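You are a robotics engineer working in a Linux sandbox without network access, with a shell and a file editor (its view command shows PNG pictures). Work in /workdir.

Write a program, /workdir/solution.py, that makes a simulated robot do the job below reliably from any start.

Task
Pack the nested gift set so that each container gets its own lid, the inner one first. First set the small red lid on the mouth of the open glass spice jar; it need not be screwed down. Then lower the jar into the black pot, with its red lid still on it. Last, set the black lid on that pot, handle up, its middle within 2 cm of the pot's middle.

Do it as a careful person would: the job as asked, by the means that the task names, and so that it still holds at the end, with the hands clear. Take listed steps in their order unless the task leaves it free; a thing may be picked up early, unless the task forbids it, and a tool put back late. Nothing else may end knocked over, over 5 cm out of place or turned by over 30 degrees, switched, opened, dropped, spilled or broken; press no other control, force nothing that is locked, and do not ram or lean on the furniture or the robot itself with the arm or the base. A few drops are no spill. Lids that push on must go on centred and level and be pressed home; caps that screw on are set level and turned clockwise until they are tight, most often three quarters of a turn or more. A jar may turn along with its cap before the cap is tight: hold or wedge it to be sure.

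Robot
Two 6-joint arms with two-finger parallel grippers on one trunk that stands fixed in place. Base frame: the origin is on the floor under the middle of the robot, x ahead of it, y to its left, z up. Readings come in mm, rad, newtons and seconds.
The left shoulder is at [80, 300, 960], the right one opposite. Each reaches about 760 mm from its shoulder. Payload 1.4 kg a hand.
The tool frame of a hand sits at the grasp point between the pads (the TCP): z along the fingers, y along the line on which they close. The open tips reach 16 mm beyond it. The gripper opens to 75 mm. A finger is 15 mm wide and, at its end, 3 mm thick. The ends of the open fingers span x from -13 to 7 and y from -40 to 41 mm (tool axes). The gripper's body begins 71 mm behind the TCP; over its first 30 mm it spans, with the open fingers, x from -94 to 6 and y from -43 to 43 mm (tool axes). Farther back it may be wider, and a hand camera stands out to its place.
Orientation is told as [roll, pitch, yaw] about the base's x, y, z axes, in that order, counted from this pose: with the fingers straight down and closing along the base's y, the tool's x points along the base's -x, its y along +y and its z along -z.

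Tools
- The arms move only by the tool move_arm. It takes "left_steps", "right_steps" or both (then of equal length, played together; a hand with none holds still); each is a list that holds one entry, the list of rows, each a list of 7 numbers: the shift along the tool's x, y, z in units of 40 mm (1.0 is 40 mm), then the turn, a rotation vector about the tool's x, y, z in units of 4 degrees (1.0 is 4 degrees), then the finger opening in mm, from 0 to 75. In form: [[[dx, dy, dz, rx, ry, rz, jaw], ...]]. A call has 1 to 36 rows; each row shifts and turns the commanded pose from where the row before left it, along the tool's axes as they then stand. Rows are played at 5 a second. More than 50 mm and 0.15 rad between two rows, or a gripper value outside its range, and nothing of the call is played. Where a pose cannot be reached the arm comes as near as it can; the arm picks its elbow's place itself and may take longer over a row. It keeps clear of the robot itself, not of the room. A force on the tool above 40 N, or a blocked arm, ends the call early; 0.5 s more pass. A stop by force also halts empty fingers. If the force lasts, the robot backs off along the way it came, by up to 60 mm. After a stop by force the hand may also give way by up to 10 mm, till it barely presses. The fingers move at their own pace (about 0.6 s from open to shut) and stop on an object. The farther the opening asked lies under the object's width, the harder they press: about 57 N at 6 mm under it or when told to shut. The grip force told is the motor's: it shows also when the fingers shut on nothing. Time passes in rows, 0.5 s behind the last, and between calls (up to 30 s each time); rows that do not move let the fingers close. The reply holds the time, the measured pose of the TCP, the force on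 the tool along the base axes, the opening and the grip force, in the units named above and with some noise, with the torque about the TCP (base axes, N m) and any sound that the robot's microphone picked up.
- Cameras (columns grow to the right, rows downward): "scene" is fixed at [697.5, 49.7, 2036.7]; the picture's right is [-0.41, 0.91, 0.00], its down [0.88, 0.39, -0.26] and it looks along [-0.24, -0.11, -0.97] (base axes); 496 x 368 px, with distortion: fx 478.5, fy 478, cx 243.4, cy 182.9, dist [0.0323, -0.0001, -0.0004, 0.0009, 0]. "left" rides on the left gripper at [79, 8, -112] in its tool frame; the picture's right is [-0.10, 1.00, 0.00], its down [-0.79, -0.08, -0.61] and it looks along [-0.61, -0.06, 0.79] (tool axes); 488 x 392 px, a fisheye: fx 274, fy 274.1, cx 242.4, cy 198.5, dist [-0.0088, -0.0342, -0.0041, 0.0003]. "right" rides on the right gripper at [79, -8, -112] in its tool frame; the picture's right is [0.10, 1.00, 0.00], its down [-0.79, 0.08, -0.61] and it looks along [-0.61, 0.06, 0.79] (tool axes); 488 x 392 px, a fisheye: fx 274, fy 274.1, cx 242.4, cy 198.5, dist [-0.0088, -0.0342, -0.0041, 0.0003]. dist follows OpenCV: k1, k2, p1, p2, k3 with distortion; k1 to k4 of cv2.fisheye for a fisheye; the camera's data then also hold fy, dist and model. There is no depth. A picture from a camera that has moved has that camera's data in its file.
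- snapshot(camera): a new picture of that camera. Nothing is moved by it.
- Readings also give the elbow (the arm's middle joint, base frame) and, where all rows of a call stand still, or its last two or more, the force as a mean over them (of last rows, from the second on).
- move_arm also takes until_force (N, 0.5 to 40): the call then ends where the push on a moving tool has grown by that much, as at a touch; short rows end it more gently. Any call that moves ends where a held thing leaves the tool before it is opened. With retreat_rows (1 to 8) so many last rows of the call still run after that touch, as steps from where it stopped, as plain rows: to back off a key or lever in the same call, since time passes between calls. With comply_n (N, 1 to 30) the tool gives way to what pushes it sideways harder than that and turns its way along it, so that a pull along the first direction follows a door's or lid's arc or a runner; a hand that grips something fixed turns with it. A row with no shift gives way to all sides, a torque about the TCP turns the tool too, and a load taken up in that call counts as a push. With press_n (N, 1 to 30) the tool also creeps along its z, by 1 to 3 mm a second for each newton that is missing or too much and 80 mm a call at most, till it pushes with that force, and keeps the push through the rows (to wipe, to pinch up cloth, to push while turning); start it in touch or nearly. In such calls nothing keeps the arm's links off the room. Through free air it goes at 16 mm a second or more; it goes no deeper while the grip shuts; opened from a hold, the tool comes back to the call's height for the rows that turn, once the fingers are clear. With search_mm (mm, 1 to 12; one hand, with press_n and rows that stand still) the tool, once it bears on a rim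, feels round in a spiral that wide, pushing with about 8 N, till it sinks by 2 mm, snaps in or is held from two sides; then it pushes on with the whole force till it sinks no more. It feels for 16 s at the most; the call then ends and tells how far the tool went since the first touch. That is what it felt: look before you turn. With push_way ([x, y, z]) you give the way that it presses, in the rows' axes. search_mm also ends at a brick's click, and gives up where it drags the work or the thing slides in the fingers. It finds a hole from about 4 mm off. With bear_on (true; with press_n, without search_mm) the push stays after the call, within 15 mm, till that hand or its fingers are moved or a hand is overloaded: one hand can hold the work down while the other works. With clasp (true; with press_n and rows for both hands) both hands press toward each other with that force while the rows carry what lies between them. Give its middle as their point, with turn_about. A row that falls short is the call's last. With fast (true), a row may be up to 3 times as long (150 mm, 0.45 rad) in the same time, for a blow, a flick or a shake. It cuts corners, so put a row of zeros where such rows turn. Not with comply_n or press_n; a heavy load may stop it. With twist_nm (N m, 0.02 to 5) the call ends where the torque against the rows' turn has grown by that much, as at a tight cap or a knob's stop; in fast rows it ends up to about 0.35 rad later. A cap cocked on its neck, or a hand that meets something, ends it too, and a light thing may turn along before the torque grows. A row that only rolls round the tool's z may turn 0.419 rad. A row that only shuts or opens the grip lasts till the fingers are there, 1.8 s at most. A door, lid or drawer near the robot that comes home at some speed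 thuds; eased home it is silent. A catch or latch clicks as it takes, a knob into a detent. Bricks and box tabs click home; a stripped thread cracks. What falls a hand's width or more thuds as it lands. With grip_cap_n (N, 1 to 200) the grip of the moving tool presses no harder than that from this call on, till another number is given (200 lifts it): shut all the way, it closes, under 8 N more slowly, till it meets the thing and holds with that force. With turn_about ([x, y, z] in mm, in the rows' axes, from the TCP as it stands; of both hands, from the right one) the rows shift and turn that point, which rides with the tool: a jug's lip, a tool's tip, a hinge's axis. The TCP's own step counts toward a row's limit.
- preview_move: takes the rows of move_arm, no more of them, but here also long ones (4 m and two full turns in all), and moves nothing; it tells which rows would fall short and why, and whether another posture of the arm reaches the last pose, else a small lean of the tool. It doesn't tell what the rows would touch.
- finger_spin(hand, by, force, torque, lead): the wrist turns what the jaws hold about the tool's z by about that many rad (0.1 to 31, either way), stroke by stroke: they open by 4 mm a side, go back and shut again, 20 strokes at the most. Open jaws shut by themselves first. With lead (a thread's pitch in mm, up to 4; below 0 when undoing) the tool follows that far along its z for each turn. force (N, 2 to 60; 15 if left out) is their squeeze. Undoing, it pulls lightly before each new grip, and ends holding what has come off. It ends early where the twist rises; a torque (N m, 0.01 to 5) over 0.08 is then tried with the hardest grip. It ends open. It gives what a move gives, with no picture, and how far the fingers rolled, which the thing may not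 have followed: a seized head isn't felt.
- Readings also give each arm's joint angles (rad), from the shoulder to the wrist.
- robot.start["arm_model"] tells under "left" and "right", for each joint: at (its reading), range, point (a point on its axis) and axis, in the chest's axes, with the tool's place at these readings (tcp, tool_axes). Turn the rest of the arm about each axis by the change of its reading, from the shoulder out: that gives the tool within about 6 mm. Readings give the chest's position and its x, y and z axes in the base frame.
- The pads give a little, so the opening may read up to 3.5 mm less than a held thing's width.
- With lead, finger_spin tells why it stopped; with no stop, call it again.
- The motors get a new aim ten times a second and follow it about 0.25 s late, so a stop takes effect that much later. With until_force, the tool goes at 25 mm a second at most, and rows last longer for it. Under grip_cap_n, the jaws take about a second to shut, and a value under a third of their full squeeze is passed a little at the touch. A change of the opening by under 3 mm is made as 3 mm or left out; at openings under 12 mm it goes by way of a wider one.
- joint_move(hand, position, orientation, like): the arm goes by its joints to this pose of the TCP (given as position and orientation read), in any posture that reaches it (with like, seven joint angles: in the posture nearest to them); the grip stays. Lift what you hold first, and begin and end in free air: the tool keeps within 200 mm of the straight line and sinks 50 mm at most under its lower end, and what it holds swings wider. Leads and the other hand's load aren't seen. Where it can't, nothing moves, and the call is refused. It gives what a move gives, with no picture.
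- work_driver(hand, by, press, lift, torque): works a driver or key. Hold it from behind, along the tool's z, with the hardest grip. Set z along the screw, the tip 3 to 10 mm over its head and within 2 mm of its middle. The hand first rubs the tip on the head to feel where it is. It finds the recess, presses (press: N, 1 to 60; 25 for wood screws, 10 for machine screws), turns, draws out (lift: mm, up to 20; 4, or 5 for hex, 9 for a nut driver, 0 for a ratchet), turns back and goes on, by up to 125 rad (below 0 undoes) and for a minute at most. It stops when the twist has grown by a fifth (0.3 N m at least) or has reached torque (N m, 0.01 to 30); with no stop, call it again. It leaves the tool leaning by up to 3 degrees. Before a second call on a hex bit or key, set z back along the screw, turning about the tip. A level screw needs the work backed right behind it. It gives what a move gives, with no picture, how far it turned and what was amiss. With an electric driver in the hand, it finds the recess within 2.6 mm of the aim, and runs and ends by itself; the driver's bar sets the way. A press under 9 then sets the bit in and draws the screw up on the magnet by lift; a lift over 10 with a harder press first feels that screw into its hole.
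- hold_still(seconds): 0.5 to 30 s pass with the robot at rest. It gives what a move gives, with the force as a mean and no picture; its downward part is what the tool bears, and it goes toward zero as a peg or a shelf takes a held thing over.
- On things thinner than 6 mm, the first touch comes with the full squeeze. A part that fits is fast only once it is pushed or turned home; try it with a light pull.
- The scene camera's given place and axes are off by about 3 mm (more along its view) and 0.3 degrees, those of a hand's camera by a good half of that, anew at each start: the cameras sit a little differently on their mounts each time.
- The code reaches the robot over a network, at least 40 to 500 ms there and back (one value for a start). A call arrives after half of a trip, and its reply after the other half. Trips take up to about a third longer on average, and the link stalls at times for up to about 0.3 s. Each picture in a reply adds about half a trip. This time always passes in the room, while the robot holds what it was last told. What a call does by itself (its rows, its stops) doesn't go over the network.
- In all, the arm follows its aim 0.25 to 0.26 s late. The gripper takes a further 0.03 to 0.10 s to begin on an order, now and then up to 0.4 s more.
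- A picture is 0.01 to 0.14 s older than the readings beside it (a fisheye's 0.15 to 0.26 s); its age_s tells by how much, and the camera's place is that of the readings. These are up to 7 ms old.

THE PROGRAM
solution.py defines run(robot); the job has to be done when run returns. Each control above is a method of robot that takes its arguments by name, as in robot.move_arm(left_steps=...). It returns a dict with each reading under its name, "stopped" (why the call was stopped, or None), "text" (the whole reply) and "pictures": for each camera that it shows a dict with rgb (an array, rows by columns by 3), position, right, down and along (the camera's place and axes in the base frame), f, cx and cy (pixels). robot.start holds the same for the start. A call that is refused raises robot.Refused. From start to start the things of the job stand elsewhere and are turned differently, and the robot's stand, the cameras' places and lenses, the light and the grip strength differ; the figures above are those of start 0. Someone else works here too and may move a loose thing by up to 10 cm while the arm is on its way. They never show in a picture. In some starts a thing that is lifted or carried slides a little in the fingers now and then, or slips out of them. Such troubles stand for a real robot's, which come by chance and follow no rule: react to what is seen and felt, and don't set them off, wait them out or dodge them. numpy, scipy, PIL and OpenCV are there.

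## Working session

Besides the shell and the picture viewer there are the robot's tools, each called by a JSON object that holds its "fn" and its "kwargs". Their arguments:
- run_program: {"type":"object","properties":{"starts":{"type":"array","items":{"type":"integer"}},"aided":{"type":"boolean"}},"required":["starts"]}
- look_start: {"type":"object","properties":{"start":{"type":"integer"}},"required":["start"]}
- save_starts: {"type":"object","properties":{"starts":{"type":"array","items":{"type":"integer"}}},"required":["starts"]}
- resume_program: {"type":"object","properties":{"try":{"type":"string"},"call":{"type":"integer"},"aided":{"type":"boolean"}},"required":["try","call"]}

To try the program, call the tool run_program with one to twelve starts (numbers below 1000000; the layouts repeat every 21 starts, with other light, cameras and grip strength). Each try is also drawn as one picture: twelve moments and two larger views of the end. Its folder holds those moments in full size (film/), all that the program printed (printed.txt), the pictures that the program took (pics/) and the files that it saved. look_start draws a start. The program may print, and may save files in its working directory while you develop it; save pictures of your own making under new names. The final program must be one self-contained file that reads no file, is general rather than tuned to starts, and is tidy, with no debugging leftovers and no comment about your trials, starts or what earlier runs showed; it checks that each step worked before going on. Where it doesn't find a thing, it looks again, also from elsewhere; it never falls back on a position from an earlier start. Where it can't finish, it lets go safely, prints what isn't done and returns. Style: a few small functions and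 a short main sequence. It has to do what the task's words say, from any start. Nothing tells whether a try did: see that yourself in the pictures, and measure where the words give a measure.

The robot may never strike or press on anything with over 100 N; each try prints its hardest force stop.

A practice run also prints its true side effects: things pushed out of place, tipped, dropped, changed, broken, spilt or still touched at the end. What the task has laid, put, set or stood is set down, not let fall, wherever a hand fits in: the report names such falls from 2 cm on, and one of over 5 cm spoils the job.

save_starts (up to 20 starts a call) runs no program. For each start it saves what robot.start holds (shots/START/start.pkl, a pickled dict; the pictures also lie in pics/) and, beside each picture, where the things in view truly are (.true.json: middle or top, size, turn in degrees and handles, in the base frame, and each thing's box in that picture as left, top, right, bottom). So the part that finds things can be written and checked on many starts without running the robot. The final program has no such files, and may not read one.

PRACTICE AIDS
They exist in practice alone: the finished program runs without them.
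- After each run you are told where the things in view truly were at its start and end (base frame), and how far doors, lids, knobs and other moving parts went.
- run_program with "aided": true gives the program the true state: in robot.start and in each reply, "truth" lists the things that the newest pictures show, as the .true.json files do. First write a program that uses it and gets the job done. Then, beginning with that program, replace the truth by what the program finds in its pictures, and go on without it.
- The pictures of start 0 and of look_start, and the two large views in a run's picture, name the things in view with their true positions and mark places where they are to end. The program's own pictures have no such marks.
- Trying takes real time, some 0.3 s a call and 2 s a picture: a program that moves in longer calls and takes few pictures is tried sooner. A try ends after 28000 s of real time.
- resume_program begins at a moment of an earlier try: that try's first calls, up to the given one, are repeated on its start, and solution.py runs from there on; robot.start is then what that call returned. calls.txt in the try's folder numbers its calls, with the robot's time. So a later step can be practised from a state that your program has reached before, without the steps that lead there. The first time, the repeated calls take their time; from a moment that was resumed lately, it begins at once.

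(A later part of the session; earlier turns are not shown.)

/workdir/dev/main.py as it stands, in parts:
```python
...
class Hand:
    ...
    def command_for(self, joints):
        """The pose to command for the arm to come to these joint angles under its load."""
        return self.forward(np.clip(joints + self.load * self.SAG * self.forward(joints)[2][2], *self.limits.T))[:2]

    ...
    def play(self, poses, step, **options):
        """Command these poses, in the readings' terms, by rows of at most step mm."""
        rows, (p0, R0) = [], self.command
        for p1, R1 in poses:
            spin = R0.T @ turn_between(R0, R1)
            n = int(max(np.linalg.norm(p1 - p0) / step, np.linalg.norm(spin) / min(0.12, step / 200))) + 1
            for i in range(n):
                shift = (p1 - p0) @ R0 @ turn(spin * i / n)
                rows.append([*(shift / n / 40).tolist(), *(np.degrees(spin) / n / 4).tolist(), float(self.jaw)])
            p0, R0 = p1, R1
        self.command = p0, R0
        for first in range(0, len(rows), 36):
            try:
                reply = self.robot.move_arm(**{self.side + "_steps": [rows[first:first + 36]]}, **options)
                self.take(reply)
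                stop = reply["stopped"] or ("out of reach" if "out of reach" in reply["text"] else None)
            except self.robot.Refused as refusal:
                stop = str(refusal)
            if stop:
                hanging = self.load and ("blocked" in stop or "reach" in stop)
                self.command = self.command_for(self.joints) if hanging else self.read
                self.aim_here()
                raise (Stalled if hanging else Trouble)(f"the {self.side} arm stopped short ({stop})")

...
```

```bash
cd /workdir; sed -n 450,900p dev/main.py
```

```text
        miss = np.r_[(self.aim[:3] - at) * gain, 200 * 0.3 * turn_between(axes, self.aimed_axes)]
        lag = self.lag + np.linalg.solve(self.forward(self.joints)[2], miss)
        self.lag = lag / max(1.0, np.abs(lag).max() / 0.12)

    def settle(self, p, tilt, heading, step=12.0):
        self.move(p, tilt, heading, step)
        for _ in range(5):
            if np.linalg.norm(p - self.pose()[0]) < 3:
                break
            self.correct(0.6)
            self.move(p, tilt, heading, step)

    def sink(self, p, tilt, heading, step=2.0, near=6.0):
        """Go down to this aim in short, corrected steps, or till something bears the tool; returns the height left.

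        The joints stick and slip, so a halt counts as a touch soon only when it comes this near to the aim."""
        start, goal, left = self.aim, np.r_[p, tilt, heading], [self.pose()[0][2] - p[2]]
        while left[-1] > step / 2 and step * len(left) < left[0] + 35:
            patience = round((14 if left[-1] < near else 28) / step)
            if len(left) > max(patience, 9) and left[-1 - patience] - left[-1] < 1.5:
                break
            x, y, _, tilt, heading = start + (goal - start) * min(1, step * len(left) / left[0])
            self.correct([0.6, 0.6, 0])
            self.move([x, y, start[2] - step * len(left)], tilt, heading)
            left.append(self.pose()[0][2] - p[2])
        return left[-1]

    def bear(self, load):
        """Take up the sag that the black lid's weight brings (1), or give it back (0)."""
        if load < self.load:
            self.aim_here()
        if load != self.load:
            self.load = load
            self.move(self.aim[:3], *self.aim[3:], step=4.0)

    def grip(self, jaw, force=200.0):
        self.jaw = jaw
        self.play([self.command], 30.0, grip_cap_n=force)

    def holding_at(self, place, heading):
        """The aim at which the held thing is upright at this place."""
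        return place - tool_axes(self.hold.tilt, heading) @ self.hold.offset, self.hold.tilt, heading

    def held_pose(self):
        p, R = self.pose()
        return p + R @ self.hold.offset, R @ tool_axes(self.hold.tilt, self.aim[4]).T

    def release(self, gap=24.0):
        """Open by this much and back out along the fingers."""
        self.bear(0.0)
        self.hold = None
        self.grip(min(75.0, self.width + gap))
        self.move(self.aim[:3] - 45 * tool_axes(*self.aim[3:])[:, 2], *self.aim[3:], step=8.0)


class Cell:
    """The two hands, the cameras, where the things were last seen and how many of the goals were reached then."""

    def __init__(self, robot):
        self.robot, self.scene = robot, View(robot.start["pictures"]["scene"])
        self.left, self.right = Hand(robot, "left"), Hand(robot, "right")
        self.places, self.views, self.retries, self.reached, self.pot_home = {}, [], 0, 0, None

    def sway(self):
        """How far to turn the lookouts and the ways of approach from the usual ones when trouble comes again."""
        return (0.0, 0.0, 10.0, -7.0)[self.retries % 4]

    def look(self, *cameras):
        views = [View(self.robot.snapshot(camera=name)["pictures"][name]) for name in cameras]
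        for name, view in zip(cameras, views):
            if name != "scene":
                getattr(self, name).register(view, self.scene)
        return views

    def look_at(self, thing, hand):
        """Views of a thing that this hand is at: its own camera's for a small one, all three for a big one."""
        return self.look(hand.side) if thing.span < 50 else self.look("scene", "left", "right")

    def stand_back(self):
        """Put back whatever is still held and take both hands to their lookouts."""
        for hand, side in ((self.right, -1), (self.left, 1)):
            let_go(self, hand)
            hand.park(np.array([300, side * (300 + 10 * self.sway()), COUNTER + 256]), 38, -side * (8 + self.sway()))

    def find(self, views, thing, spots, needed, **unsure):
        """Look for a thing at these spots; True if it is at one of them."""
        scores = sum(likeness(view, thing, spots) for view in views)
        place, _, share = fit(views, thing, spots[scores.argmax()], turn(thing.tip), reaches=(4, 3, 2.5, 2.5), **unsure)
        found = scores.max() > needed and share > 0.3
        if found:
            self.places[thing] = place
        return found

    def seek(self, views, thing, spots, needed, **unsure):
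        """The place of a thing that has to be at one of these spots."""
        if not self.find(views, thing, spots, needed, **unsure):
            raise Trouble(f"{thing.name} isn't to be seen")
        return self.places[thing]

    def find_fallen(self, views, spots):
        """Look for the capped jar lying on its side; returns it as a thing that is tipped its way, or None."""
        spots = spots[sum(sample(view.red, view.project(spots)) > 0.3 for view in views) > 1]
        if len(spots):
            ways = [FALLEN_JAR._replace(tip=tuple(np.pi / 2 * ahead(a))) for a in range(0, 360, 6)]
            jar = max(ways, key=lambda way: sum(likeness(view, way, spots) for view in views).max())
            return jar if self.find(views, jar, spots, 0.7) else None

    def confirm(self, views, thing):
        """Refine a thing's place; it must be about where it was last seen."""
        place, _, share = fit(views, thing, self.places[thing], turn(thing.tip))
        if share < (0.3 if thing.shade == "red" else 0.45) or apart(place, self.places[thing]) > 12:
            raise Trouble(f"{thing.name} isn't where it was")
        self.places[thing] = place
        return place

    def room(self, p, heading, *moved):
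        """The gap between a hand that reaches low to p and the tall things other than the moved ones."""
        trail = p - np.outer(np.linspace(0, 200, 11), ahead(heading))
        return min([apart(trail, self.places[thing]).min() - thing.span - 40
                    for thing in (POT, JAR) if thing in self.places and thing not in moved], default=np.inf)


# ---------------------------------------------------------------- handling

def choose_aim(cell, hand, thing, tilt, along=None, widest=45):
    """A tilt, from the given one on, and a heading to grip a thing at: clear of the others, and along its length.

    The heading is at most widest off the arm's own; the closing fingers turn a handle the rest of the way into line."""
    place, options = cell.places[thing], []
    for offset in range(-widest, widest + 1, 5):
        heading = hand.bearing(place) + cell.sway() + offset
        needed = hand.least_tilt(place + UP * (thing.grip_height + 30), tilt, heading)
        skew = abs(offset) if along is None else abs((heading - along + 90) % 180 - 90) + 0.2 * abs(offset)
        crowding = max(0, 15 - cell.room(place, heading, thing)) * (place[2] < COUNTER + 40)
        camera = place[2] + thing.grip_height + (tool_axes(needed, heading) @ CAMERA_CORNER)[2]
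        options.append((skew + 2 * crowding + (needed - tilt) + 10 * max(0, COUNTER + 15 - camera), needed, heading))
    return min(options)[1:]


def grasp(cell, hand, thing, tilt, heading, lower=0.0):
    """Grip a thing (this much lower than usual), looking again on the way to it."""
    def aim(height):
        return cell.places[thing] + UP * height - thing.grip_depth * tool_axes(tilt, heading)[:, 2], tilt, heading

    over = thing.height + 22
    height = max(COUNTER + 160, aim(over + 25)[0][2])
    hand.travel(np.r_[(cell.places[thing] - 90 * ahead(heading))[:2], height], 35, heading)
    cell.confirm(cell.look_at(thing, hand), thing)
    hand.move(aim(over + 15)[0] - 40 * ahead(heading), tilt, heading, 20.0)
    hand.settle(*aim(over))
    cell.confirm(cell.look_at(thing, hand), thing)
    if hand.sink(*aim(thing.grip_height - lower)) > 6:
        raise Trouble(f"the fingers don't get round {thing.name}")
    hand.grip(0.0)
    if not thing.width - 4 < hand.width < thing.width + 14:
        raise Trouble(f"the fingers missed {thing.name}")


def pick(cell, hand, thing, tilt, heading, lower=0.0):
    """Grip a thing and lift it just off what it stands on."""
    grasp(cell, hand, thing, tilt, heading, lower)
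    place = cell.confirm(cell.look_at(thing, hand), thing)
    p, R = hand.pose()
    hand.hold = Hold(thing, (place - p) @ R, tilt_against(np.eye(3), R), place, heading, 0.0)
    hand.bear(float(thing is BLACK_LID))
    lift(hand, place[2] - COUNTER + LOW)
    check_hold(hand, cell.look_at(thing, hand))


def measure_hold(hand, views):
    """See how the held thing lies in the fingers now; False if it isn't seen there."""
    thing, (place, axes) = hand.hold.thing, hand.held_pose()
    spots = place - np.outer(np.arange(0, 0.45 * thing.height + 4, 2), UP)
    place = spots[sum(likeness(view, thing, spots) for view in views).argmax()]
    place, axes, share = fit(views, thing, place, axes, rise=5, lean=0.05)
    if share > 0.3:
        p, R = hand.pose()
        hand.hold = hand.hold._replace(offset=(place - p) @ R, tilt=tilt_against(axes, R))
    return share > 0.3


def check_hold(hand, views):
    if not measure_hold(hand, views) or hand.width < hand.hold.thing.width - 2.5:
        raise Trouble(f"{hand.hold.thing.name} has slipped")


def lift(hand, height, heading=None):
    """Raise the held thing, where it is, to this height over the counter, turning to the heading if one is given."""
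    hand.hold = hand.hold._replace(height=height)
    place = np.r_[hand.held_pose()[0][:2], COUNTER + height]
    hand.settle(*hand.holding_at(place, hand.aim[4] if heading is None else heading), step=10.0)


def carry(hand, place, heading):
    """Take the held thing over a place, at the height that it was lifted to."""
    hand.settle(*hand.holding_at(np.r_[place[:2], COUNTER + hand.hold.height], heading))


def set_down(hand, place, heading):
    """Lower the held thing onto a place; returns how far above that it is borne (about -8 if nothing bears it)."""
    return hand.sink(*hand.holding_at(place - 9 * UP, heading), near=24.0) - 9


def let_go(cell, hand):
    """After trouble, put down what a hand still holds (where it came from, if it is up high) and open the hand."""
    if hand.hold and hand.width > 5:
        thing, _, _, origin, heading, height = hand.hold
        measure_hold(hand, cell.look(hand.side))
        if height > origin[2] - COUNTER + LOW:
            lift(hand, height)
            carry(hand, origin, hand.bearing(origin))
            hand.settle(*hand.holding_at(origin + 2 * LOW * UP, heading))
            set_down(hand, origin, heading)
        elif hand.width > thing.width - 2.5:
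            set_down(hand, np.r_[hand.held_pose()[0][:2], origin[2]], hand.aim[4])
    if hand.jaw == 0:
        hand.release()


# ---------------------------------------------------------------- the job

def free_spot(cell, jar, heading):
    """A spot to take the jar to from this place, near enough for the right hand to reach over it at a small tilt."""
    hand = cell.right

    def cost(spot):
        way = zip(np.linspace(jar, spot, 15), np.linspace(heading, hand.bearing(spot), 15))
        crowding = max(0, min(30, cell.room(jar, heading, JAR)) - min(cell.room(*aim, JAR) for aim in way))
        crowding += max(0, 30 - cell.room(spot, hand.bearing(spot), JAR))
        crowding += 0 if cell.reached else max(0, 110 - apart(spot, cell.places[RED_LID]))
        around = cell.scene.project(spot + 50 * np.array([ahead(a) for a in range(0, 360, 20)]))
        bare = (sample(cell.scene.bare, around) * cell.scene.shows(around)).mean()
        return apart(spot, jar) + 10 * crowding - 300 * bare

    return min((np.r_[hand.pivots[0][:2], COUNTER] + 490 * ahead(a) for a in range(-30, 31, 3)), key=cost)


def fetch_jar(cell):
    """Stand the jar on a free spot within easy reach."""
    hand = cell.right
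    tilt, heading = choose_aim(cell, hand, JAR, 35)
    spot = free_spot(cell, cell.places[JAR], heading)
    pick(cell, hand, JAR, tilt, heading, lower=22 * (tilt < 63))
    carry(hand, spot, hand.bearing(spot))
    if set_down(hand, spot, hand.bearing(spot)) > 10:
        raise Trouble("the jar doesn't get down onto the counter")
    hand.release()


def raise_jar(cell, jar):
    """Take the fallen jar by its lid to a free spot and stand it up there.

    It pivots halfway up in a light pinch, with its bottom on the counter; the wrist turns it the rest of the way."""
    hand, axis = cell.right, turn(jar.tip)[:, 2]
    tilt, heading = choose_aim(cell, hand, jar, 30, np.degrees(np.arctan2(axis[1], axis[0])), widest=85)
    spot = free_spot(cell, cell.places[jar], heading)
    halfway, upright = (32, 76) if axis @ ahead(heading) > 0 else (76, 32)
    grasp(cell, hand, jar, tilt, heading)
    hand.settle(hand.aim[:3] + LOW * UP, tilt, heading, 5.0)
    heading = hand.bearing(spot)
    hand.settle(np.r_[spot[:2], hand.aim[2]], tilt, heading)
    hand.grip(0.0, 2.0)
    hand.settle(spot + 88 * UP, halfway, heading, 5.0)
    hand.grip(0.0)
    hand.settle(spot + 122 * UP, upright, heading)
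    hand.sink(spot + 88 * UP, upright, heading, near=24.0)
    hand.release()


def lower_lid(cell, offset, heading):
    """Lower the held red lid to this offset from the jar, looking at both on the way; returns how high it is borne."""
    hand = cell.right
    hand.settle(*hand.holding_at(cell.places[JAR] + offset + 48 * UP, heading))
    hand.sink(*hand.holding_at(cell.places[JAR] + offset + 24 * UP, heading))
    views = cell.look("right")
    check_hold(hand, views)
    return set_down(hand, cell.confirm(views, JAR) + offset, heading)


def cap_jar(cell):
    """Feel for the jar's rim with the red lid, then try spots around the middle till the lid sinks over the neck."""
    hand, heading = cell.right, cell.right.bearing(cell.places[JAR])
    forth, aside = ahead(heading), ahead(heading + 90)
    tilt = hand.least_tilt(cell.places[JAR] + UP * (LID_SEAT + 45), 33, heading)
    pick(cell, hand, RED_LID, *choose_aim(cell, hand, RED_LID, tilt))
    lift(hand, HIGH - 10)
    carry(hand, cell.places[JAR] - 80 * forth, heading)
    views = cell.look("right")
    check_hold(hand, views)
    cell.confirm(views, JAR)
    error = lower_lid(cell, LID_SEAT * UP - 6 * forth, heading) - LID_DEPTH
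    if abs(error) > 9:
        raise Trouble("the jar's rim isn't where it was seen")
    # A jar that is seen too low lies along the camera's line of sight, so it is seen too far as well.
    seat = LID_SEAT * UP + error * (UP - 0.6 * forth)
    for x, y in ((0, 0), (-1, 0), (1, 0), (0, 0.8), (0, -0.8), (-2, 0), (2, 0), (0, 0)):
        if abs(lower_lid(cell, seat + x * forth + y * aside, heading)) < LID_DEPTH / 2:
            return hand.release()
    raise Trouble("the red lid doesn't go on the jar")


def slide_pot(cell, goal):
    """Pinch the pot's rim at its left side and slide the pot over the counter to this place."""
    hand, pot = cell.right, cell.places[POT]
    heading = hand.bearing(pot)
    pinch = max(POT.profile)[0] * ahead(heading + 90) + UP * POT.grip_height
    tilt = max(hand.least_tilt(place + pinch + 25 * UP, 45, heading) for place in (pot, goal))
    pinch -= POT.grip_depth * tool_axes(tilt, heading)[:, 2]
    hand.jaw = 35.0
    hand.travel(pot + pinch + 60 * UP - 60 * ahead(heading), tilt, heading)
    hand.settle(pot + pinch + 25 * UP, tilt, heading)
    pot = cell.confirm(cell.look_at(POT, hand), POT)
    if hand.sink(pot + pinch, tilt, heading) > 6:
        raise Trouble("the fingers don't get round the pot's rim")
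    hand.grip(0.0)
    if hand.width < POT.width - 1:
        raise Trouble("the fingers missed the pot's rim")
    hand.move(hand.aim[:3] + goal - pot, tilt, heading, 3.0)
    hand.release()


def draw_pot(cell):
    """Bring the pot near enough for the hand to reach down into it."""
    hand, pot = cell.right, cell.places[POT]
    if cell.pot_home is None:
        cell.pot_home = pot
    slide_pot(cell, pot - (hand.distance(pot) - 568) * ahead(hand.bearing(pot)))


def return_pot(cell):
    """Push the pot back to just short of where it stood."""
    pot = cell.places[POT]
    slide_pot(cell, cell.pot_home + 15 * (pot - cell.pot_home) / apart(pot, cell.pot_home))


def pack_jar(cell):
    """Stand the jar in the pot, beyond its middle, so that the rim stays clear of the fingers and of the camera."""
    hand, heading = cell.right, cell.right.bearing(cell.places[POT])
    inside = 18 * ahead(heading) + UP * POT_FLOOR
    tilt = hand.least_tilt(cell.places[POT] + inside + UP * (JAR.grip_height + 6) - 6 * ahead(heading), 33, heading)
    pick(cell, hand, JAR, *choose_aim(cell, hand, JAR, tilt))
    lift(hand, HIGH)
    carry(hand, cell.places[POT] - 25 * ahead(heading), heading)
    *others, own = cell.look_at(POT, hand)
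    check_hold(hand, [own])
    floor = cell.confirm(others, POT) + inside
    if hand.sink(*hand.holding_at(floor + 25 * UP, heading), step=4.0) > 10 or set_down(hand, floor, heading) > 14:
        raise Trouble("the jar doesn't get down into the pot")
    hand.release(14.0)


def cover_pot(cell):
    """Take the black lid by its handle and set it on the pot."""
    hand, pot = cell.left, cell.places[POT]
    heading, along = hand.bearing(pot), handle_heading(cell.views, cell.places[BLACK_LID])
    tilt = hand.least_tilt(pot + UP * (POT_SEAT + BLACK_LID.grip_height + 25), 35, heading)
    pick(cell, hand, BLACK_LID, *choose_aim(cell, hand, BLACK_LID, tilt, along))
    for _ in range(4):
        with suppress(Stalled):
            lift(hand, HIGH + 10, hand.bearing(hand.held_pose()[0]))
            carry(hand, pot, heading)
            views = cell.look_at(BLACK_LID, hand)
            check_hold(hand, views)
            cell.confirm(views, POT)
            carry(hand, pot, heading)
            if set_down(hand, pot + UP * POT_SEAT, heading) > 15:
                break
            return hand.release()
    raise Trouble("the black lid doesn't get down onto the pot")


def next_step(cell):
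    """Survey the counter; returns the step that is due, or None when the job is done."""
    views = cell.views = cell.look("scene", "left", "right")
    cell.scene, cell.places = views[0], {}
    pot = cell.seek(views, POT, GRID, 1.0)
    outside = GRID[apart(GRID, pot) > 90]
    if cell.reached >= 2 and not cell.find(views, BLACK_LID, GRID[apart(GRID, pot) > 140], 1.2):
        cover = cell.seek(views, BLACK_LID, GRID[apart(GRID, pot) < 60] + UP * POT_SEAT, 0.5, rise=10, lean=0.15)
        return None if apart(cover, pot) < 12 and abs(cover[2] - COUNTER - POT_SEAT) < 8 else cover_pot
    if cell.reached and (fallen := cell.find_fallen(views, outside + FALLEN_JAR.height * UP)):
        return lambda cell: raise_jar(cell, fallen)
    lid = cell.seek(views, RED_LID, np.r_[outside, GRID + UP * (LID_SEAT + 2)], 0.6, rise=5)
    above_seat = lid[2] - COUNTER - LID_SEAT
    if apart(lid, pot) < 75:
        if abs(above_seat - POT_FLOOR) > 9:
            raise Trouble("the jar doesn't stand in the pot with its lid on")
        cell.reached = 2
        cell.seek(views, BLACK_LID, GRID[apart(GRID, pot) > 140], 1.2)
        return return_pot if cell.pot_home is not None and apart(pot, cell.pot_home) > 36 else cover_pot
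    jar = cell.seek(views[1:], JAR, outside[(apart(outside, lid) < 30) == (above_seat > -40)], 0.25)
    cell.reached = int(abs(above_seat) < 5)
    if above_seat < 5 and cell.right.distance(jar) > (560 if cell.reached else 525):
        return fetch_jar
    if not cell.reached:
        return cap_jar
    return draw_pot if cell.right.distance(pot) > 595 else pack_jar


def run(robot):
    cell = Cell(robot)
    for steps_left in range(19, -1, -1):
        try:
            cell.stand_back()
            step = next_step(cell)
            if step is None:
                return
            if not steps_left or cell.retries > 7:
                break
            step(cell)
            cell.retries = 0
        except (Trouble, robot.Refused) as trouble:
            print(f"Trouble: {trouble}.")
            cell.retries += 1
    print("Not done:", ", ".join(GOALS[cell.reached:]))
```

```bash
cd /workdir; sed -n '/mode wrist20/,$p' runs/043_start135/notes.txt | grep -E "mode|ask|q-read|STOP" | cut -c1-140 | head -150; cat dev/t_cover.py
```

```text
[53] mode wrist20
[54]    ask [ -19.   -24.3 -115. ] 47.13 157.91
[55]        q-read [ -19.   -24.3 -104. ] 44.29 146.94
[55]    ask [ -19.   -24.3 -124. ] 49.13 166.94
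[56]        q-read [ -21.   -24.3 -117. ] 48.87 162.95
[56]    ask [ -21.   -24.3 -137. ] 53.71 182.95
[57]        q-read [ -22.   -24.3 -113. ] 47.68 157.86
[57]    ask [ -22.   -24.3 -133. ] 52.52 177.85
[58]        q-read [ -22.   -24.3 -119. ] 49.58 165.70
[58]    ask [ -22.   -24.3 -139. ] 54.43 185.70
[59]        q-read [ -22.   -24.3 -111. ] 48.22 157.77
[59]    ask [ -22.   -24.3 -131. ] 53.07 177.76
[60]        q-read [ -22.   -24.3 -112. ] 48.88 158.64
[60] mode wrist35
[61]    ask [ -22.   -26.3 -118. ] 50.00 166.98
[62]        q-read [ -22.   -26.3 -112. ] 48.61 159.13
[62]    ask [ -22.   -26.3 -147. ] 57.08 194.13
[63]        q-read [ -22.   -26.3 -116. ] 50.12 165.05
[63]    ask [ -22.   -26.3 -151. ] 58.61 200.05
[64]        q-read [ -22.   -26.3 -113. ] 49.08 159.85
[64]    ask [ -22.   -26.3 -148. ] 57.57 194.85
[65]        q-read [ -22.   -26.3 -125. ] 52.55 173.82
[65]    ask [ -22.   -26.3 -160. ] 61.05 208.82
[66]        q-read [ -22.   -26.3 -125. ] 52.59 173.67
[66]    ask [ -22.   -26.3 -160. ] 61.10 208.67
[67]        q-read [ -22.   -26.3 -127. ] 53.37 175.40
[67] mode until20
[68]    ask [ -22.   -26.3 -120. ] 50.26 167.12
[69]        q-read [ -22.   -28.3 -101. ] 46.75 152.11
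[69]    ask [ -22.   -28.3 -121. ] 51.58 172.11
[70]        q-read [ -22.   -28.3 -109. ] 48.95 160.15
[70]    ask [ -22.   -28.3 -129. ] 53.79 180.15
[71]        q-read [ -22.   -28.3 -108. ] 48.96 158.03
[71]    ask [ -22.   -28.3 -128. ] 53.80 178.02
[72]        q-read [ -22.   -28.3 -109. ] 49.25 158.94
[72]    ask [ -22.   -28.3 -129. ] 54.10 178.94
[73]        q-read [ -22.   -28.3 -115. ] 50.57 164.83
[73]    ask [ -22.   -28.3 -135. ] 55.42 184.83
[74]        q-read [ -22.   -28.3 -121. ] 52.13 171.72
[74] mode until35
[75]    ask [ -22.   -28.3 -125. ] 52.72 175.96
[76]        q-read [ -22.   -28.3 -107. ] 48.79 158.05
[76]    ask [ -22.   -28.3 -142. ] 57.26 193.05
[77]        q-read [ -22.   -28.3 -113. ] 50.25 162.89
[77]    ask [ -22.   -28.3 -148. ] 58.74 197.89
[78]        q-read [ -22.   -29.3 -121. ] 53.00 173.78
[78]    ask [ -22.   -29.3 -156. ] 61.50 208.78
[79]        q-read [ -22.   -29.3 -118. ] 52.90 171.64
[79]    ask [ -22.   -29.3 -153. ] 61.40 206.64
[80]        q-read [ -22.   -29.3 -123. ] 53.83 175.45
[80]    ask [ -22.   -29.3 -158. ] 62.34 210.45
[81] STOP stopped in row 1 (left hand): the arm was blocked; the commanded pose is now the measured one clock: 87.2 | left_position: [541.8,
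[81] mode comply35
[82]    ask [ -38.   -43.3 -126. ] 67.51 209.04
[83]        q-read [ -36.   -40.3 -100. ] 59.20 179.01
[83]    ask [ -36.   -40.3 -135. ] 67.62 214.00
[84]        q-read [ -38.   -38.3 -107. ] 60.14 181.93
[84]    ask [ -38.   -38.3 -142. ] 68.58 216.93
[85]        q-read [ -36.   -35.3 -114. ] 60.96 188.02
[85]    ask [ -36.   -35.3 -149. ] 69.41 223.02
[86]        q-read [ -38.   -35.3 -120. ] 62.26 192.77
[86]    ask [ -38.   -35.3 -155. ] 70.73 227.77
[87] STOP stopped in row 1 (left hand): the arm was blocked; the commanded pose is now the measured one clock: 93.3 | left_position: [539.7,
[87] mode fast35
[88]    ask [ -47.   -42.3 -125. ] 70.33 216.10
[89]        q-read [ -42.   -36.3 -100. ] 59.15 179.19
[89]    ask [ -42.   -36.3 -135. ] 67.54 214.19
[90]        q-read [ -42.   -33.3 -114. ] 61.07 190.18
[90]    ask [ -42.   -33.3 -149. ] 69.50 225.18
[91]        q-read [ -42.   -31.3 -120. ] 61.57 191.03
[91]    ask [ -42.   -31.3 -155. ] 70.01 226.03
[92]        q-read [ -40.   -31.3 -113. ] 60.32 185.80
[92]    ask [ -40.   -31.3 -148. ] 68.77 220.80
[93]        q-read [ -42.   -31.3 -120. ] 62.34 190.64
[93]    ask [ -42.   -31.3 -155. ] 70.81 225.64
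[94]        q-read [ -40.   -31.3 -123. ] 62.78 192.40
[94] mode shoulder20
[95]    ask [-60.  -31.3 -97. ] 63.05 186.10
[96]        q-read [-41.  -29.3 -98. ] 54.58 169.05
[96]    ask [-61.  -29.3 -98. ] 63.34 189.05
[97]        q-read [ -40.   -28.3 -100. ] 54.29 168.04
[97]    ask [ -60.   -28.3 -100. ] 63.07 188.04
[98]        q-read [ -42.   -28.3 -100. ] 54.86 170.04
[98]    ask [ -62.   -28.3 -100. ] 63.66 190.03
[99]        q-read [ -38.   -26.3 -100. ] 52.75 164.82
[99] mode shoulder40
[100]    ask [-59.  -29.3 -97. ] 62.95 187.06
[101]        q-read [-43.  -28.3 -98. ] 55.23 170.10
[101]    ask [-83.  -28.3 -98. ] 73.07 210.10
[102]        q-read [ -41.   -26.3 -100. ] 53.91 167.90
[102]    ask [ -81.   -26.3 -100. ] 71.69 207.90
[103]        q-read [ -34.   -24.3 -100. ] 50.36 160.70
[103]    ask [ -74.   -24.3 -100. ] 68.00 200.70
[104]        q-read [ -36.   -26.3 -100. ] 51.04 161.34
[104] mode elbow30
[105]    ask [-28.  -61.3 -97. ] 64.06 185.01
[106]        q-read [ -26.   -35.3 -100. ] 51.88 161.92
[106]    ask [ -26.   -65.3 -100. ] 66.51 191.92
[107]        q-read [ -28.   -37.3 -100. ] 53.58 164.93
[107]    ask [ -28.   -67.3 -100. ] 68.21 194.93
[108]        q-read [-28.  -43.3 -97. ] 56.02 166.82
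[108]    ask [-28.  -73.3 -97. ] 70.65 196.82
[109]        q-read [-28.  -39.3 -98. ] 55.17 165.58
[109] mode wrist60
[110]    ask [ -26.   -21.3 -160. ] 59.62 209.00
[111]        q-read [-28.  -26.3 -99. ] 47.64 150.89
[111]    ask [ -28.   -26.3 -159. ] 62.16 210.89
[112]        q-read [ -26.   -26.3 -117. ] 52.33 169.65
[112]    ask [ -26.   -26.3 -177. ] 66.89 229.65
[113]        q-read [ -28.   -26.3 -123. ] 54.29 175.44
[113]    ask [ -28.   -26.3 -183. ] 68.87 235.44
[114]        q-read [ -26.   -26.3 -115. ] 53.18 169.60
[114]    ask [ -26.   -26.3 -175. ] 67.77 229.60
[115]        q-read [ -26.   -28.3 -126. ] 55.93 179.30
[115]    ask [ -26.   -28.3 -186. ] 70.53 239.30
[116] STOP stopped in row 1 (left hand): the arm was blocked; the commanded pose is now the measured one clock: 121.4 | left_position: [556.


def next_step(cell):
    views = cell.views = cell.look("scene", "left", "right")
    cell.scene, cell.places = views[0], {}
    pot = cell.seek(views, POT, GRID, 1.0)
    cell.reached = 2
    if not cell.find(views, BLACK_LID, GRID[apart(GRID, pot) > 140], 1.2):
        cover = cell.seek(views, BLACK_LID, GRID[apart(GRID, pot) < 60] + UP * POT_SEAT, 0.5, rise=10, lean=0.15)
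        return None if apart(cover, pot) < 12 and abs(cover[2] - COUNTER - POT_SEAT) < 8 else cover_pot
    return cover_pot
```

```bash
cd /workdir; cut -c1-230 runs/041_start219/notes.txt | tail -60; echo; cut -c1-230 runs/041_start135/notes.txt | tail -50
```

```text
[21]   look left  [ 3.7 -0.8 -1.4] [ 0.1  0.2 -0.3]
[21]   look right  [-0.1 -0.  -0.1] [ 0. -0. -0.]
[21]   fit the black lid 3 [554.4 265.8 914.3] moved [0.5 0.1 0.2] lean [0. 0.] q 0.92 | err [ 5.4 -4.2  0.3] tilt 0
[39]   sink left [551.8 264.8 977.4] [67.7 21. ] miss [-0.2 -0.  -1.3] [0.  0.2 0.1] tilt 67.66 lag [-2.8 -1.4 -7.7 18.  -3.3 -0.3] -1.27
[40]   grip left 0.00 -> 11.50
[43]   look left MISS [0. 0. 0.] [0. 0. 0.]
[43]   look right  [-0.1 -0.1 -0.1] [-0. -0. -0.]
[43]   fit the black lid 3 [555.  264.9 914. ] moved [ 0.6 -0.8 -0.3] lean [-0.  0.] q 0.92 | err [ 5. -4.  0.] tilt 0
[48]   settle left [553.1 266.4 992.8] [67.7 21. ] miss [-0.6 -0.2 -2.2] [ 0.2  1.3 -0. ] tilt 67.75 lag [ -3.9 -12.4 -26.5  20.4  -4.2  -1.5] 
[51]   look left MISS [0. 0. 0.] [0. 0. 0.]
[51]   look right  [ 0.  -0.  -0.1] [ 0. -0. -0.]
[51]   fit the black lid 3 [554.  268.  919.6] moved [ 0.3  2.3 -2.1] lean [ 2.3 -7.9] q 0.72 | err [ 6.4 -5.8 -5.7] tilt 1
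[51]   hold [57.2 -1.7 25.8] -> [64.3  0.3 30. ] 67.75 -> 65.89 w 11.50
[54]   settle left [ 552.8  267.8 1157.9] [65.9 -3.7] miss [-0.7  1.  -2.3] [-0.1  0.5 -0.1] tilt 65.89 lag [ -3.4   7.7 -18.3  -1.9  -3.7  -2.9] 
[56] STOP stopped in row 1 (left hand): the arm was blocked; the commanded pose is now the measured one clock: 90.8 | left_position: [556.6, -71.9, 1135.1] | left_orientation: [0.033, -1.152, -0.618] | left_contact_force: [1.1, -0
[56] TROUBLE the left arm stopped short (stopped in row 1 (left hand): the arm was blocked; the commanded pose is now the measured one)
[59]   settle left [ 561.5  -67.2 1157.9] [ 65.9 -36.2] miss [-0.9  1.3  1.5] [0.5 0.5 0.1] tilt 68.53 lag [  0.3   8.9 -67.7  39.7  -0.5   0.8] 
[62]   settle left [ 569.1  -74.7 1157.9] [ 65.9 -36.3] miss [ 0.4  0.  -0.8] [ 0.3  0.5 -0.1] tilt 70.41 lag [  1.4  -0.7 -25.3   1.9  -2.4   1.4] 
[65]   look left MISS [0. 0. 0.] [0. 0. 0.]
[65]   look right  [ 0.1 -0.   0. ] [-0.  0. -0.]
[65]   fit the black lid 3 [ 574.8  -77.  1092.1] moved [0.3 1.1 5.6] lean [-2.1 -0.9] q 0.80 | err [ 4.5 -5.6  4. ] tilt 2
[65]   hold [64.3  0.3 30. ] -> [59.2  1.3 27.7] 65.89 -> 68.75 w 11.50
[65]   fit the pot 3 [569.9 -75.1 913.8] moved [-0.3  0.  -0.1] lean [ 0. -0.] q 0.75 | err [ 6.9 -5.1 -0.2] tilt 0
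[67]   settle left [ 565.9  -73.6 1152.2] [ 68.7 -36.3] miss [ 1.8 -1.5 -1.2] [ 0.2  0.3 -0.2] tilt 69.41 lag [  1.4  -6.2 -50.9  24.3  -1.6   1.6] 
[73] STOP stopped in row 1 (left hand): the arm was blocked; the commanded pose is now the measured one clock: 114.5 | left_position: [553.2, -72.9, 1132.3] | left_orientation: [0.038, -1.191, -0.623] | left_contact_force: [-2.7, 
[73] TROUBLE the left arm stopped short (stopped in row 1 (left hand): the arm was blocked; the commanded pose is now the measured one)
[79]   settle left [ 558.4  -68.2 1152.2] [ 68.7 -36.3] miss [ 1.9 -1.9 -6.7] [1.2 1.5 0.1] tilt 68.75 lag [  0.8 -19.1 -61.4  -4.5  -1.1   0.8] 
[85]   settle left [ 565.9  -73.6 1152.2] [ 68.7 -36.3] miss [  1.1  -0.1 -12.4] [ 1.   1.2 -0.1] tilt 69.41 lag [ -1.8 -53.1  22.3 -67.9  -2.2   1.4] 
[88]   look left MISS [0. 0. 0.] [0. 0. 0.]
[88]   look right  [ 0.  0. -0.] [-0.  0. -0.]
[88]   fit the black lid 3 [ 567.6  -76.2 1078.7] moved [-3.  -1.5  4.1] lean [-1.3  0.1] q 0.82 | err [ 1.7 -4.1  8.7] tilt 1
[88]   hold [59.2  1.3 27.7] -> [55.9 -1.7 24.7] 68.75 -> 66.73 w 11.50
[88]   fit the pot 3 [572.4 -73.2 913.7] moved [ 2.6  1.9 -0.1] lean [-0. -0.] q 0.60 | err [ 9.4 -3.3 -0.3] tilt 0
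[89]   settle left [ 570.7  -73.4 1148.1] [ 66.7 -36.3] miss [-2.2 -0.4  0.7] [ 0.  -0.  -0.1] tilt 69.28 lag [ -1.8 -53.1  22.3 -67.9  -2.2   1.4] 
[99] STOP stopped in row 1 (left hand): the arm was blocked; the commanded pose is now the measured one clock: 149.7 | left_position: [559.3, -76.5, 1133.4] | left_orientation: [0.03, -1.192, -0.621] | left_contact_force: [3.6, -1
[99] TROUBLE the left arm stopped short (stopped in row 1 (left hand): the arm was blocked; the commanded pose is now the measured one)
[105]   settle left [ 566.3  -73.2 1148.1] [ 66.7 -36.6] miss [ -0.8  -0.2 -18.4] [ 2.8  3.6 -0.2] tilt 68.55 lag [   1.    31.4 -120.    44.9    1.7    0. ] 
[111]   settle left [ 570.7  -73.4 1148.1] [ 66.7 -36.3] miss [ -0.4  -0.3 -24.3] [3.3 4.2 0.1] tilt 69.28 lag [  -0.9   31.5 -120.    46.9   -1.1   -0.4] 
[114]   look left MISS [0. 0. 0.] [0. 0. 0.]
[114]   look right  [-0. -0. -0.] [-0. -0.  0.]
[114]   fit the black lid 3 [ 573.9  -76.2 1053.8] moved [ 6.4 -2.6  7.1] lean [-1.2 -0.5] q 0.73 | err [ 5.2 -5.5 -0.2] tilt 1
[114]   hold [55.9 -1.7 24.7] -> [61.  -0.1 34.6] 66.73 -> 63.35 w 11.50
[114]   fit the pot 3 [570.5 -74.8 913.6] moved [-2.  -1.5 -0.1] lean [-0. -0.] q 0.65 | err [ 7.4 -4.8 -0.4] tilt 0
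[120]   settle left [ 567.3  -73.  1157. ] [ 63.4 -36.3] miss [ -0.8   0.4 -16.7] [2.9 3.5 0.1] tilt 70.01 lag [   1.    35.  -120.    42.4    1.8    0.6] 
[133]   sink left [ 567.3  -73.  1106.9] [ 63.4 -36.3] miss [ 0.2  0.9 10.8] [0.4 0.1 0.1] tilt 65.85 lag [   1.1  -49.6  120.  -114.9   -4.8    5.5] 10.83
[135]   grip left 35.50 -> 35.60
[136]   park right [ 0.3 -1.4  0.5] [-0.3 -0.2 -0.4]
[138] STOP None clock: 208.9 | left_position: [306.4, 298.1, 1184.4] | left_orientation: [0.138, -0.621, -0.21] | left_contact_force: [1.6, 0.6, 2.3] | left_ft_torque: [0.0, 0.03, -0.07] | left_gripper_width: 74.5 | left_gripper_f
[138] TROUBLE the left arm stopped short (out of reach)
[138]   park right [ 0.3 -1.4  0.5] [-0.3 -0.2 -0.4]
[141]   park left [ 3.9  0.1 -0.5] [-0.1 -0.6 -0.2]
[144]   look left  [-0.8  0.3  1.6] [-0.1 -0.3  0.5]
[144]   look right  [-0.1 -0.   0. ] [ 0. -0. -0.]
[144]   fit the pot 3 [570.4 -75.4 914. ] moved [-4.6 -0.4 -0. ] lean [ 0. -0.] q 0.62 | err [ 7.4 -5.5 -0. ] tilt 0
[144]   find the pot True [56 63 59] next 0.82
[144]   fit the black lid 3 [776.2 106.7 914. ] moved [-3.8  1.7  0. ] lean [-0.  0.] q 0.28 | err [ 210.2  175.7 -136. ] tilt 3
[144]   find the black lid False [ 9 20 30] next 0.58
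[144]   fit the black lid 3 [ 572.9  -73.8 1050.1] moved [ 2.9 -3.8  4.1] lean [-4.1 -0.5] q 0.69 | err [ 4.4 -5.1  0. ] tilt 3
[144]   find the black lid True [72 70 54] next 0.88
[144] cpu 13.34

[153] == cover_pot
[153]   aim the black lid [65.9 18.6] bearing -1.39 (65.9375, np.int64(18)) -162.00
[159]   look left  [ 1.2 -0.5 -0.4] [-0.1 -0.1 -0. ]
[159]   look right  [-0.1 -0.  -0. ] [ 0. -0. -0.]
[159]   fit the black lid 3 [536.1 288.  914.4] moved [-0.3 -0.5  0.3] lean [-0.1  0. ] q 0.88 | err [ 1.1 14.   0.4] tilt 0
[162]   settle left [ 533.5  287.1 1007.6] [65.9 18.6] miss [-0.3 -0.6  0.9] [-0.1  0.4 -0.2] tilt 65.94 lag [ -1.6  12.1 -18.9   0.2   0.3  -1.2] 
[165]   look left  [-0.1 -1.3 -0.4] [-0.1  0.1 -0.2]
[165]   look right  [-0.1 -0.  -0. ] [ 0. -0.  0.]
[165]   fit the black lid 3 [536.3 287.8 914.6] moved [ 0.2 -0.2  0.2] lean [0. 0.] q 0.88 | err [ 1.3 13.9  0.6] tilt 0
[183]   sink left [533.7 287.  977.8] [65.9 18.6] miss [ 0.4 -0.1  1. ] [ 0.  -0.1  0. ] tilt 65.94 lag [  0.8   8.4 -15.5   2.8   8.9   2. ] 0.95
[184]   grip left 0.00 -> 11.70
[187]   look left MISS [0. 0. 0.] [0. 0. 0.]
[187]   look right  [-0.1  0.  -0. ] [-0. -0.  0.]
[187]   fit the black lid 3 [536.7 286.7 914.5] moved [ 0.4 -1.2 -0. ] lean [0. 0.] q 0.88 | err [ 1.7 12.7  0.5] tilt 0
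[191]   settle left [535.4 288.5 994.5] [66.  18.6] miss [-0.8 -0.6 -2.8] [0.4 1.2 0.1] tilt 66.02 lag [ -1.9  -3.  -30.5  12.5   6.1   2.4] 
[194]   look left MISS [0. 0. 0.] [0. 0. 0.]
[194]   look right  [ 0.  0. -0.] [ 0. -0. -0.]
[194]   fit the black lid 3 [534.8 288.1 921.1] moved [-1.2 -0.3 -2.6] lean [ 0.9 -6.5] q 0.78 | err [ 1.3 10.2 -3.2] tilt 2
[194]   hold [57.5 -0.8 28.4] -> [64.  -0.8 30.1] 66.02 -> 63.72 w 11.70
[198]   settle left [ 536.2  288.9 1157.7] [63.7 -1.4] miss [-0.8  0.9 -1.3] [-0.   0.4 -0.1] tilt 63.72 lag [ -2.9   8.2   4.2 -29.2   0.7  -1.6] 
[202]   settle left [ 564.4  -57.8 1157.7] [ 63.7 -35.4] miss [ 0.9  0.1 -0.6] [ 0.1 -0.1  0.2] tilt 69.88 lag [ -2.5  24.8 -39.4  -8.7  -2.6  -5.5] 
[205]   look left MISS [0. 0. 0.] [0. 0. 0.]
[205]   look right  [0.2 0.1 0. ] [-0.  0. -0.]
[205]   fit the black lid 3 [ 570.7  -61.8 1089.2] moved [0.7 0.1 2.5] lean [-0.5  3. ] q 0.85 | err [ 1.4 13.   1.1] tilt 3
[205]   hold [64.  -0.8 30.1] -> [61.5 -0.3 29.6] 63.72 -> 67.78 w 11.70
[205]   fit the pot 3 [562.1 -57.7 914.2] moved [-0.7 -0.   0.1] lean [-0.  0.] q 0.74 | err [ 0.1 12.3  0.2] tilt 0
[209]   settle left [ 559.6  -55.  1155.1] [ 67.8 -35.4] miss [ 0.2 -0.2 -2.1] [ 0.3  0.4 -0.1] tilt 68.47 lag [ -1.    9.4 -39.4   1.7  -2.4  -4.8] 
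[222] STOP stopped in row 1 (left hand): the arm was blocked; the commanded pose is now the measured one clock: 258.5 | left_position: [552.7, -74.1, 1127.4] | left_orientation: [0.018, -1.22, -0.59] | left_contact_force: [-1.0, 1
[222] TROUBLE the left arm stopped short (stopped in row 1 (left hand): the arm was blocked; the commanded pose is now the measured one)
[228]   settle left [ 557.   -53.8 1155.1] [ 67.8 -35.5] miss [ -1.    1.3 -20.3] [ 3.   4.  -0.1] tilt 67.78 lag [   0.9   41.2 -120.    46.6    1.3   -0.4] 
[234]   settle left [ 559.6  -55.  1155.1] [ 67.8 -35.4] miss [  0.1   0.6 -30.5] [ 3.7  4.9 -0.1] tilt 68.47 lag [   0.6   36.2 -120.    53.4    1.1   -0.2] 
[237]   look left MISS [0. 0. 0.] [0. 0. 0.]
[237]   look right  [0. 0. 0.] [-0.  0. -0.]
[237]   fit the black lid 3 [ 561.2  -57.9 1053.5] moved [ 3.4 -4.8  3. ] lean [-0.5 -1.7] q 0.81 | err [-0.1 11.  -0.5] tilt 0
[237]   hold [61.5 -0.3 29.6] -> [61.5 -2.2 35.9] 67.78 -> 62.87 w 11.70
[237]   fit the pot 3 [563.  -57.1 914.2] moved [ 0.9  0.6 -0. ] lean [0. 0.] q 0.62 | err [ 1.  12.9  0.2] tilt 0
[243]   settle left [ 560.9  -53.6 1158.1] [ 62.9 -35.4] miss [ -0.6   0.1 -25.1] [3.4 4.5 0. ] tilt 68.81 lag [  -0.2   39.1 -120.    50.2   -0.2   -0.5] 
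[252]   sink left [ 560.9  -53.6 1108.2] [ 62.9 -35.4] miss [0.3 0.2 7.7] [ 1.2  1.6 -0. ] tilt 66.26 lag [  -0.4  -50.8  120.  -109.9   -0.6   -0.4] 7.74
[254]   grip left 35.70 -> 35.50
[255]   park right [ 0.8 -1.2  0.7] [-0.2 -0.7 -0.3]
[259]   park left [ 4.2  0.1 -3.5] [-0.1 -0.3  0.1]
[262]   look left  [-0.5  1.7  0.4] [0.1 0.  0.2]
[262]   look right  [-0. -0.  0.] [ 0. -0.  0.]
[262]   fit the pot 3 [562.5 -57.5 914.1] moved [2.5 2.5 0.1] lean [0. 0.] q 0.64 | err [ 0.5 12.6  0.1] tilt 0
[262]   find the pot True [74 61 65] next 0.85
[262]   fit the black lid 3 [670.2  35.  914. ] moved [ 0.2 -0.  -0. ] lean [ 0. -0.] q 0.21 | err [ 110.2  104.  -132. ] tilt 0
[262]   find the black lid False [11 20 25] next 0.56
[262]   fit the black lid 3 [ 560.3  -57.5 1046.9] moved [0.3 2.5 0.9] lean [0.3 0. ] q 0.92 | err [ 0.5 11.5  0.9] tilt 0
[262]   find the black lid True [91 71 62] next 0.83
[262] cpu 23.74
```

```bash
cd /workdir; cat dev/jt.py; head -30 runs/041_start219/calls.txt | cut -c1-200
```

```text
import pickle,sys,numpy as np
np.set_printoptions(precision=3,suppress=True,linewidth=200)
L,F=pickle.load(open(f'runs/{sys.argv[1]}/log.pkl','rb')); side=sys.argv[2]
for a,b in zip(sys.argv[3::2],sys.argv[4::2]):
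  for i in range(int(a),int(b)+1):
    tag,r=L[i]
    if tag=='snap': continue
    print(i,round(r['clock'],1),np.round(r[side+'_position']),np.array(r[side+'_joint angles']),np.round(r[side+'_elbow']),[l for l in r['text'].split('\n')[:2] if 'clock' not in l])
1 2.7 s move_arm
2 5.4 s move_arm
3 6.6 s move_arm
4 8.8 s move_arm
5 10.5 s move_arm
6 11.8 s move_arm
7 12.4 s snapshot
8 13.2 s snapshot
9 14.0 s snapshot
10 17.4 s move_arm
11 19.9 s move_arm
12 21.5 s move_arm
13 22.1 s snapshot
14 22.9 s snapshot
15 23.7 s snapshot
16 27.2 s move_arm
17 29.0 s move_arm
18 30.4 s move_arm
19 30.9 s snapshot
20 31.9 s snapshot
21 32.8 s snapshot
22 35.0 s move_arm
23 36.3 s move_arm
24 37.6 s move_arm
25 39.0 s move_arm
26 40.2 s move_arm
27 41.4 s move_arm
28 42.8 s move_arm
29 44.0 s move_arm
30 45.4 s move_arm
```

```bash
cd /workdir; cp dev/main.py dev/main_v8.py; python - <<'E'
s=open('dev/main.py').read()
old='''        self.command = p0, R0
        for first in range(0, len(rows), 36):'''
new='''        self.command, before = (p0, R0), self.read
        for first in range(0, len(rows), 36):'''
assert old in s; s=s.replace(old,new)
old='''                hanging = self.load and ("blocked" in stop or "reach" in stop)
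                self.command = self.command_for(self.joints) if hanging else self.read
'''
new='''                # A stop leaves the command where the tool was at that moment; a load makes it sag from there.
                hanging, self.command = self.load and ("blocked" in stop or "reach" in stop), self.read
                if hanging:
                    self.command = before if "blocked" in stop and len(rows) < 3 else self.command_for(self.joints)
'''
assert old in s; s=s.replace(old,new)
open('dev/main.py','w').write(s)
E
cat dev/main.py dev/rec.py dev/t_cover.py > solution.py; python -c "import ast;ast.parse(open('solution.py').read())"; awk 'length>120' dev/main.py | wc -l
```

```text
0
```

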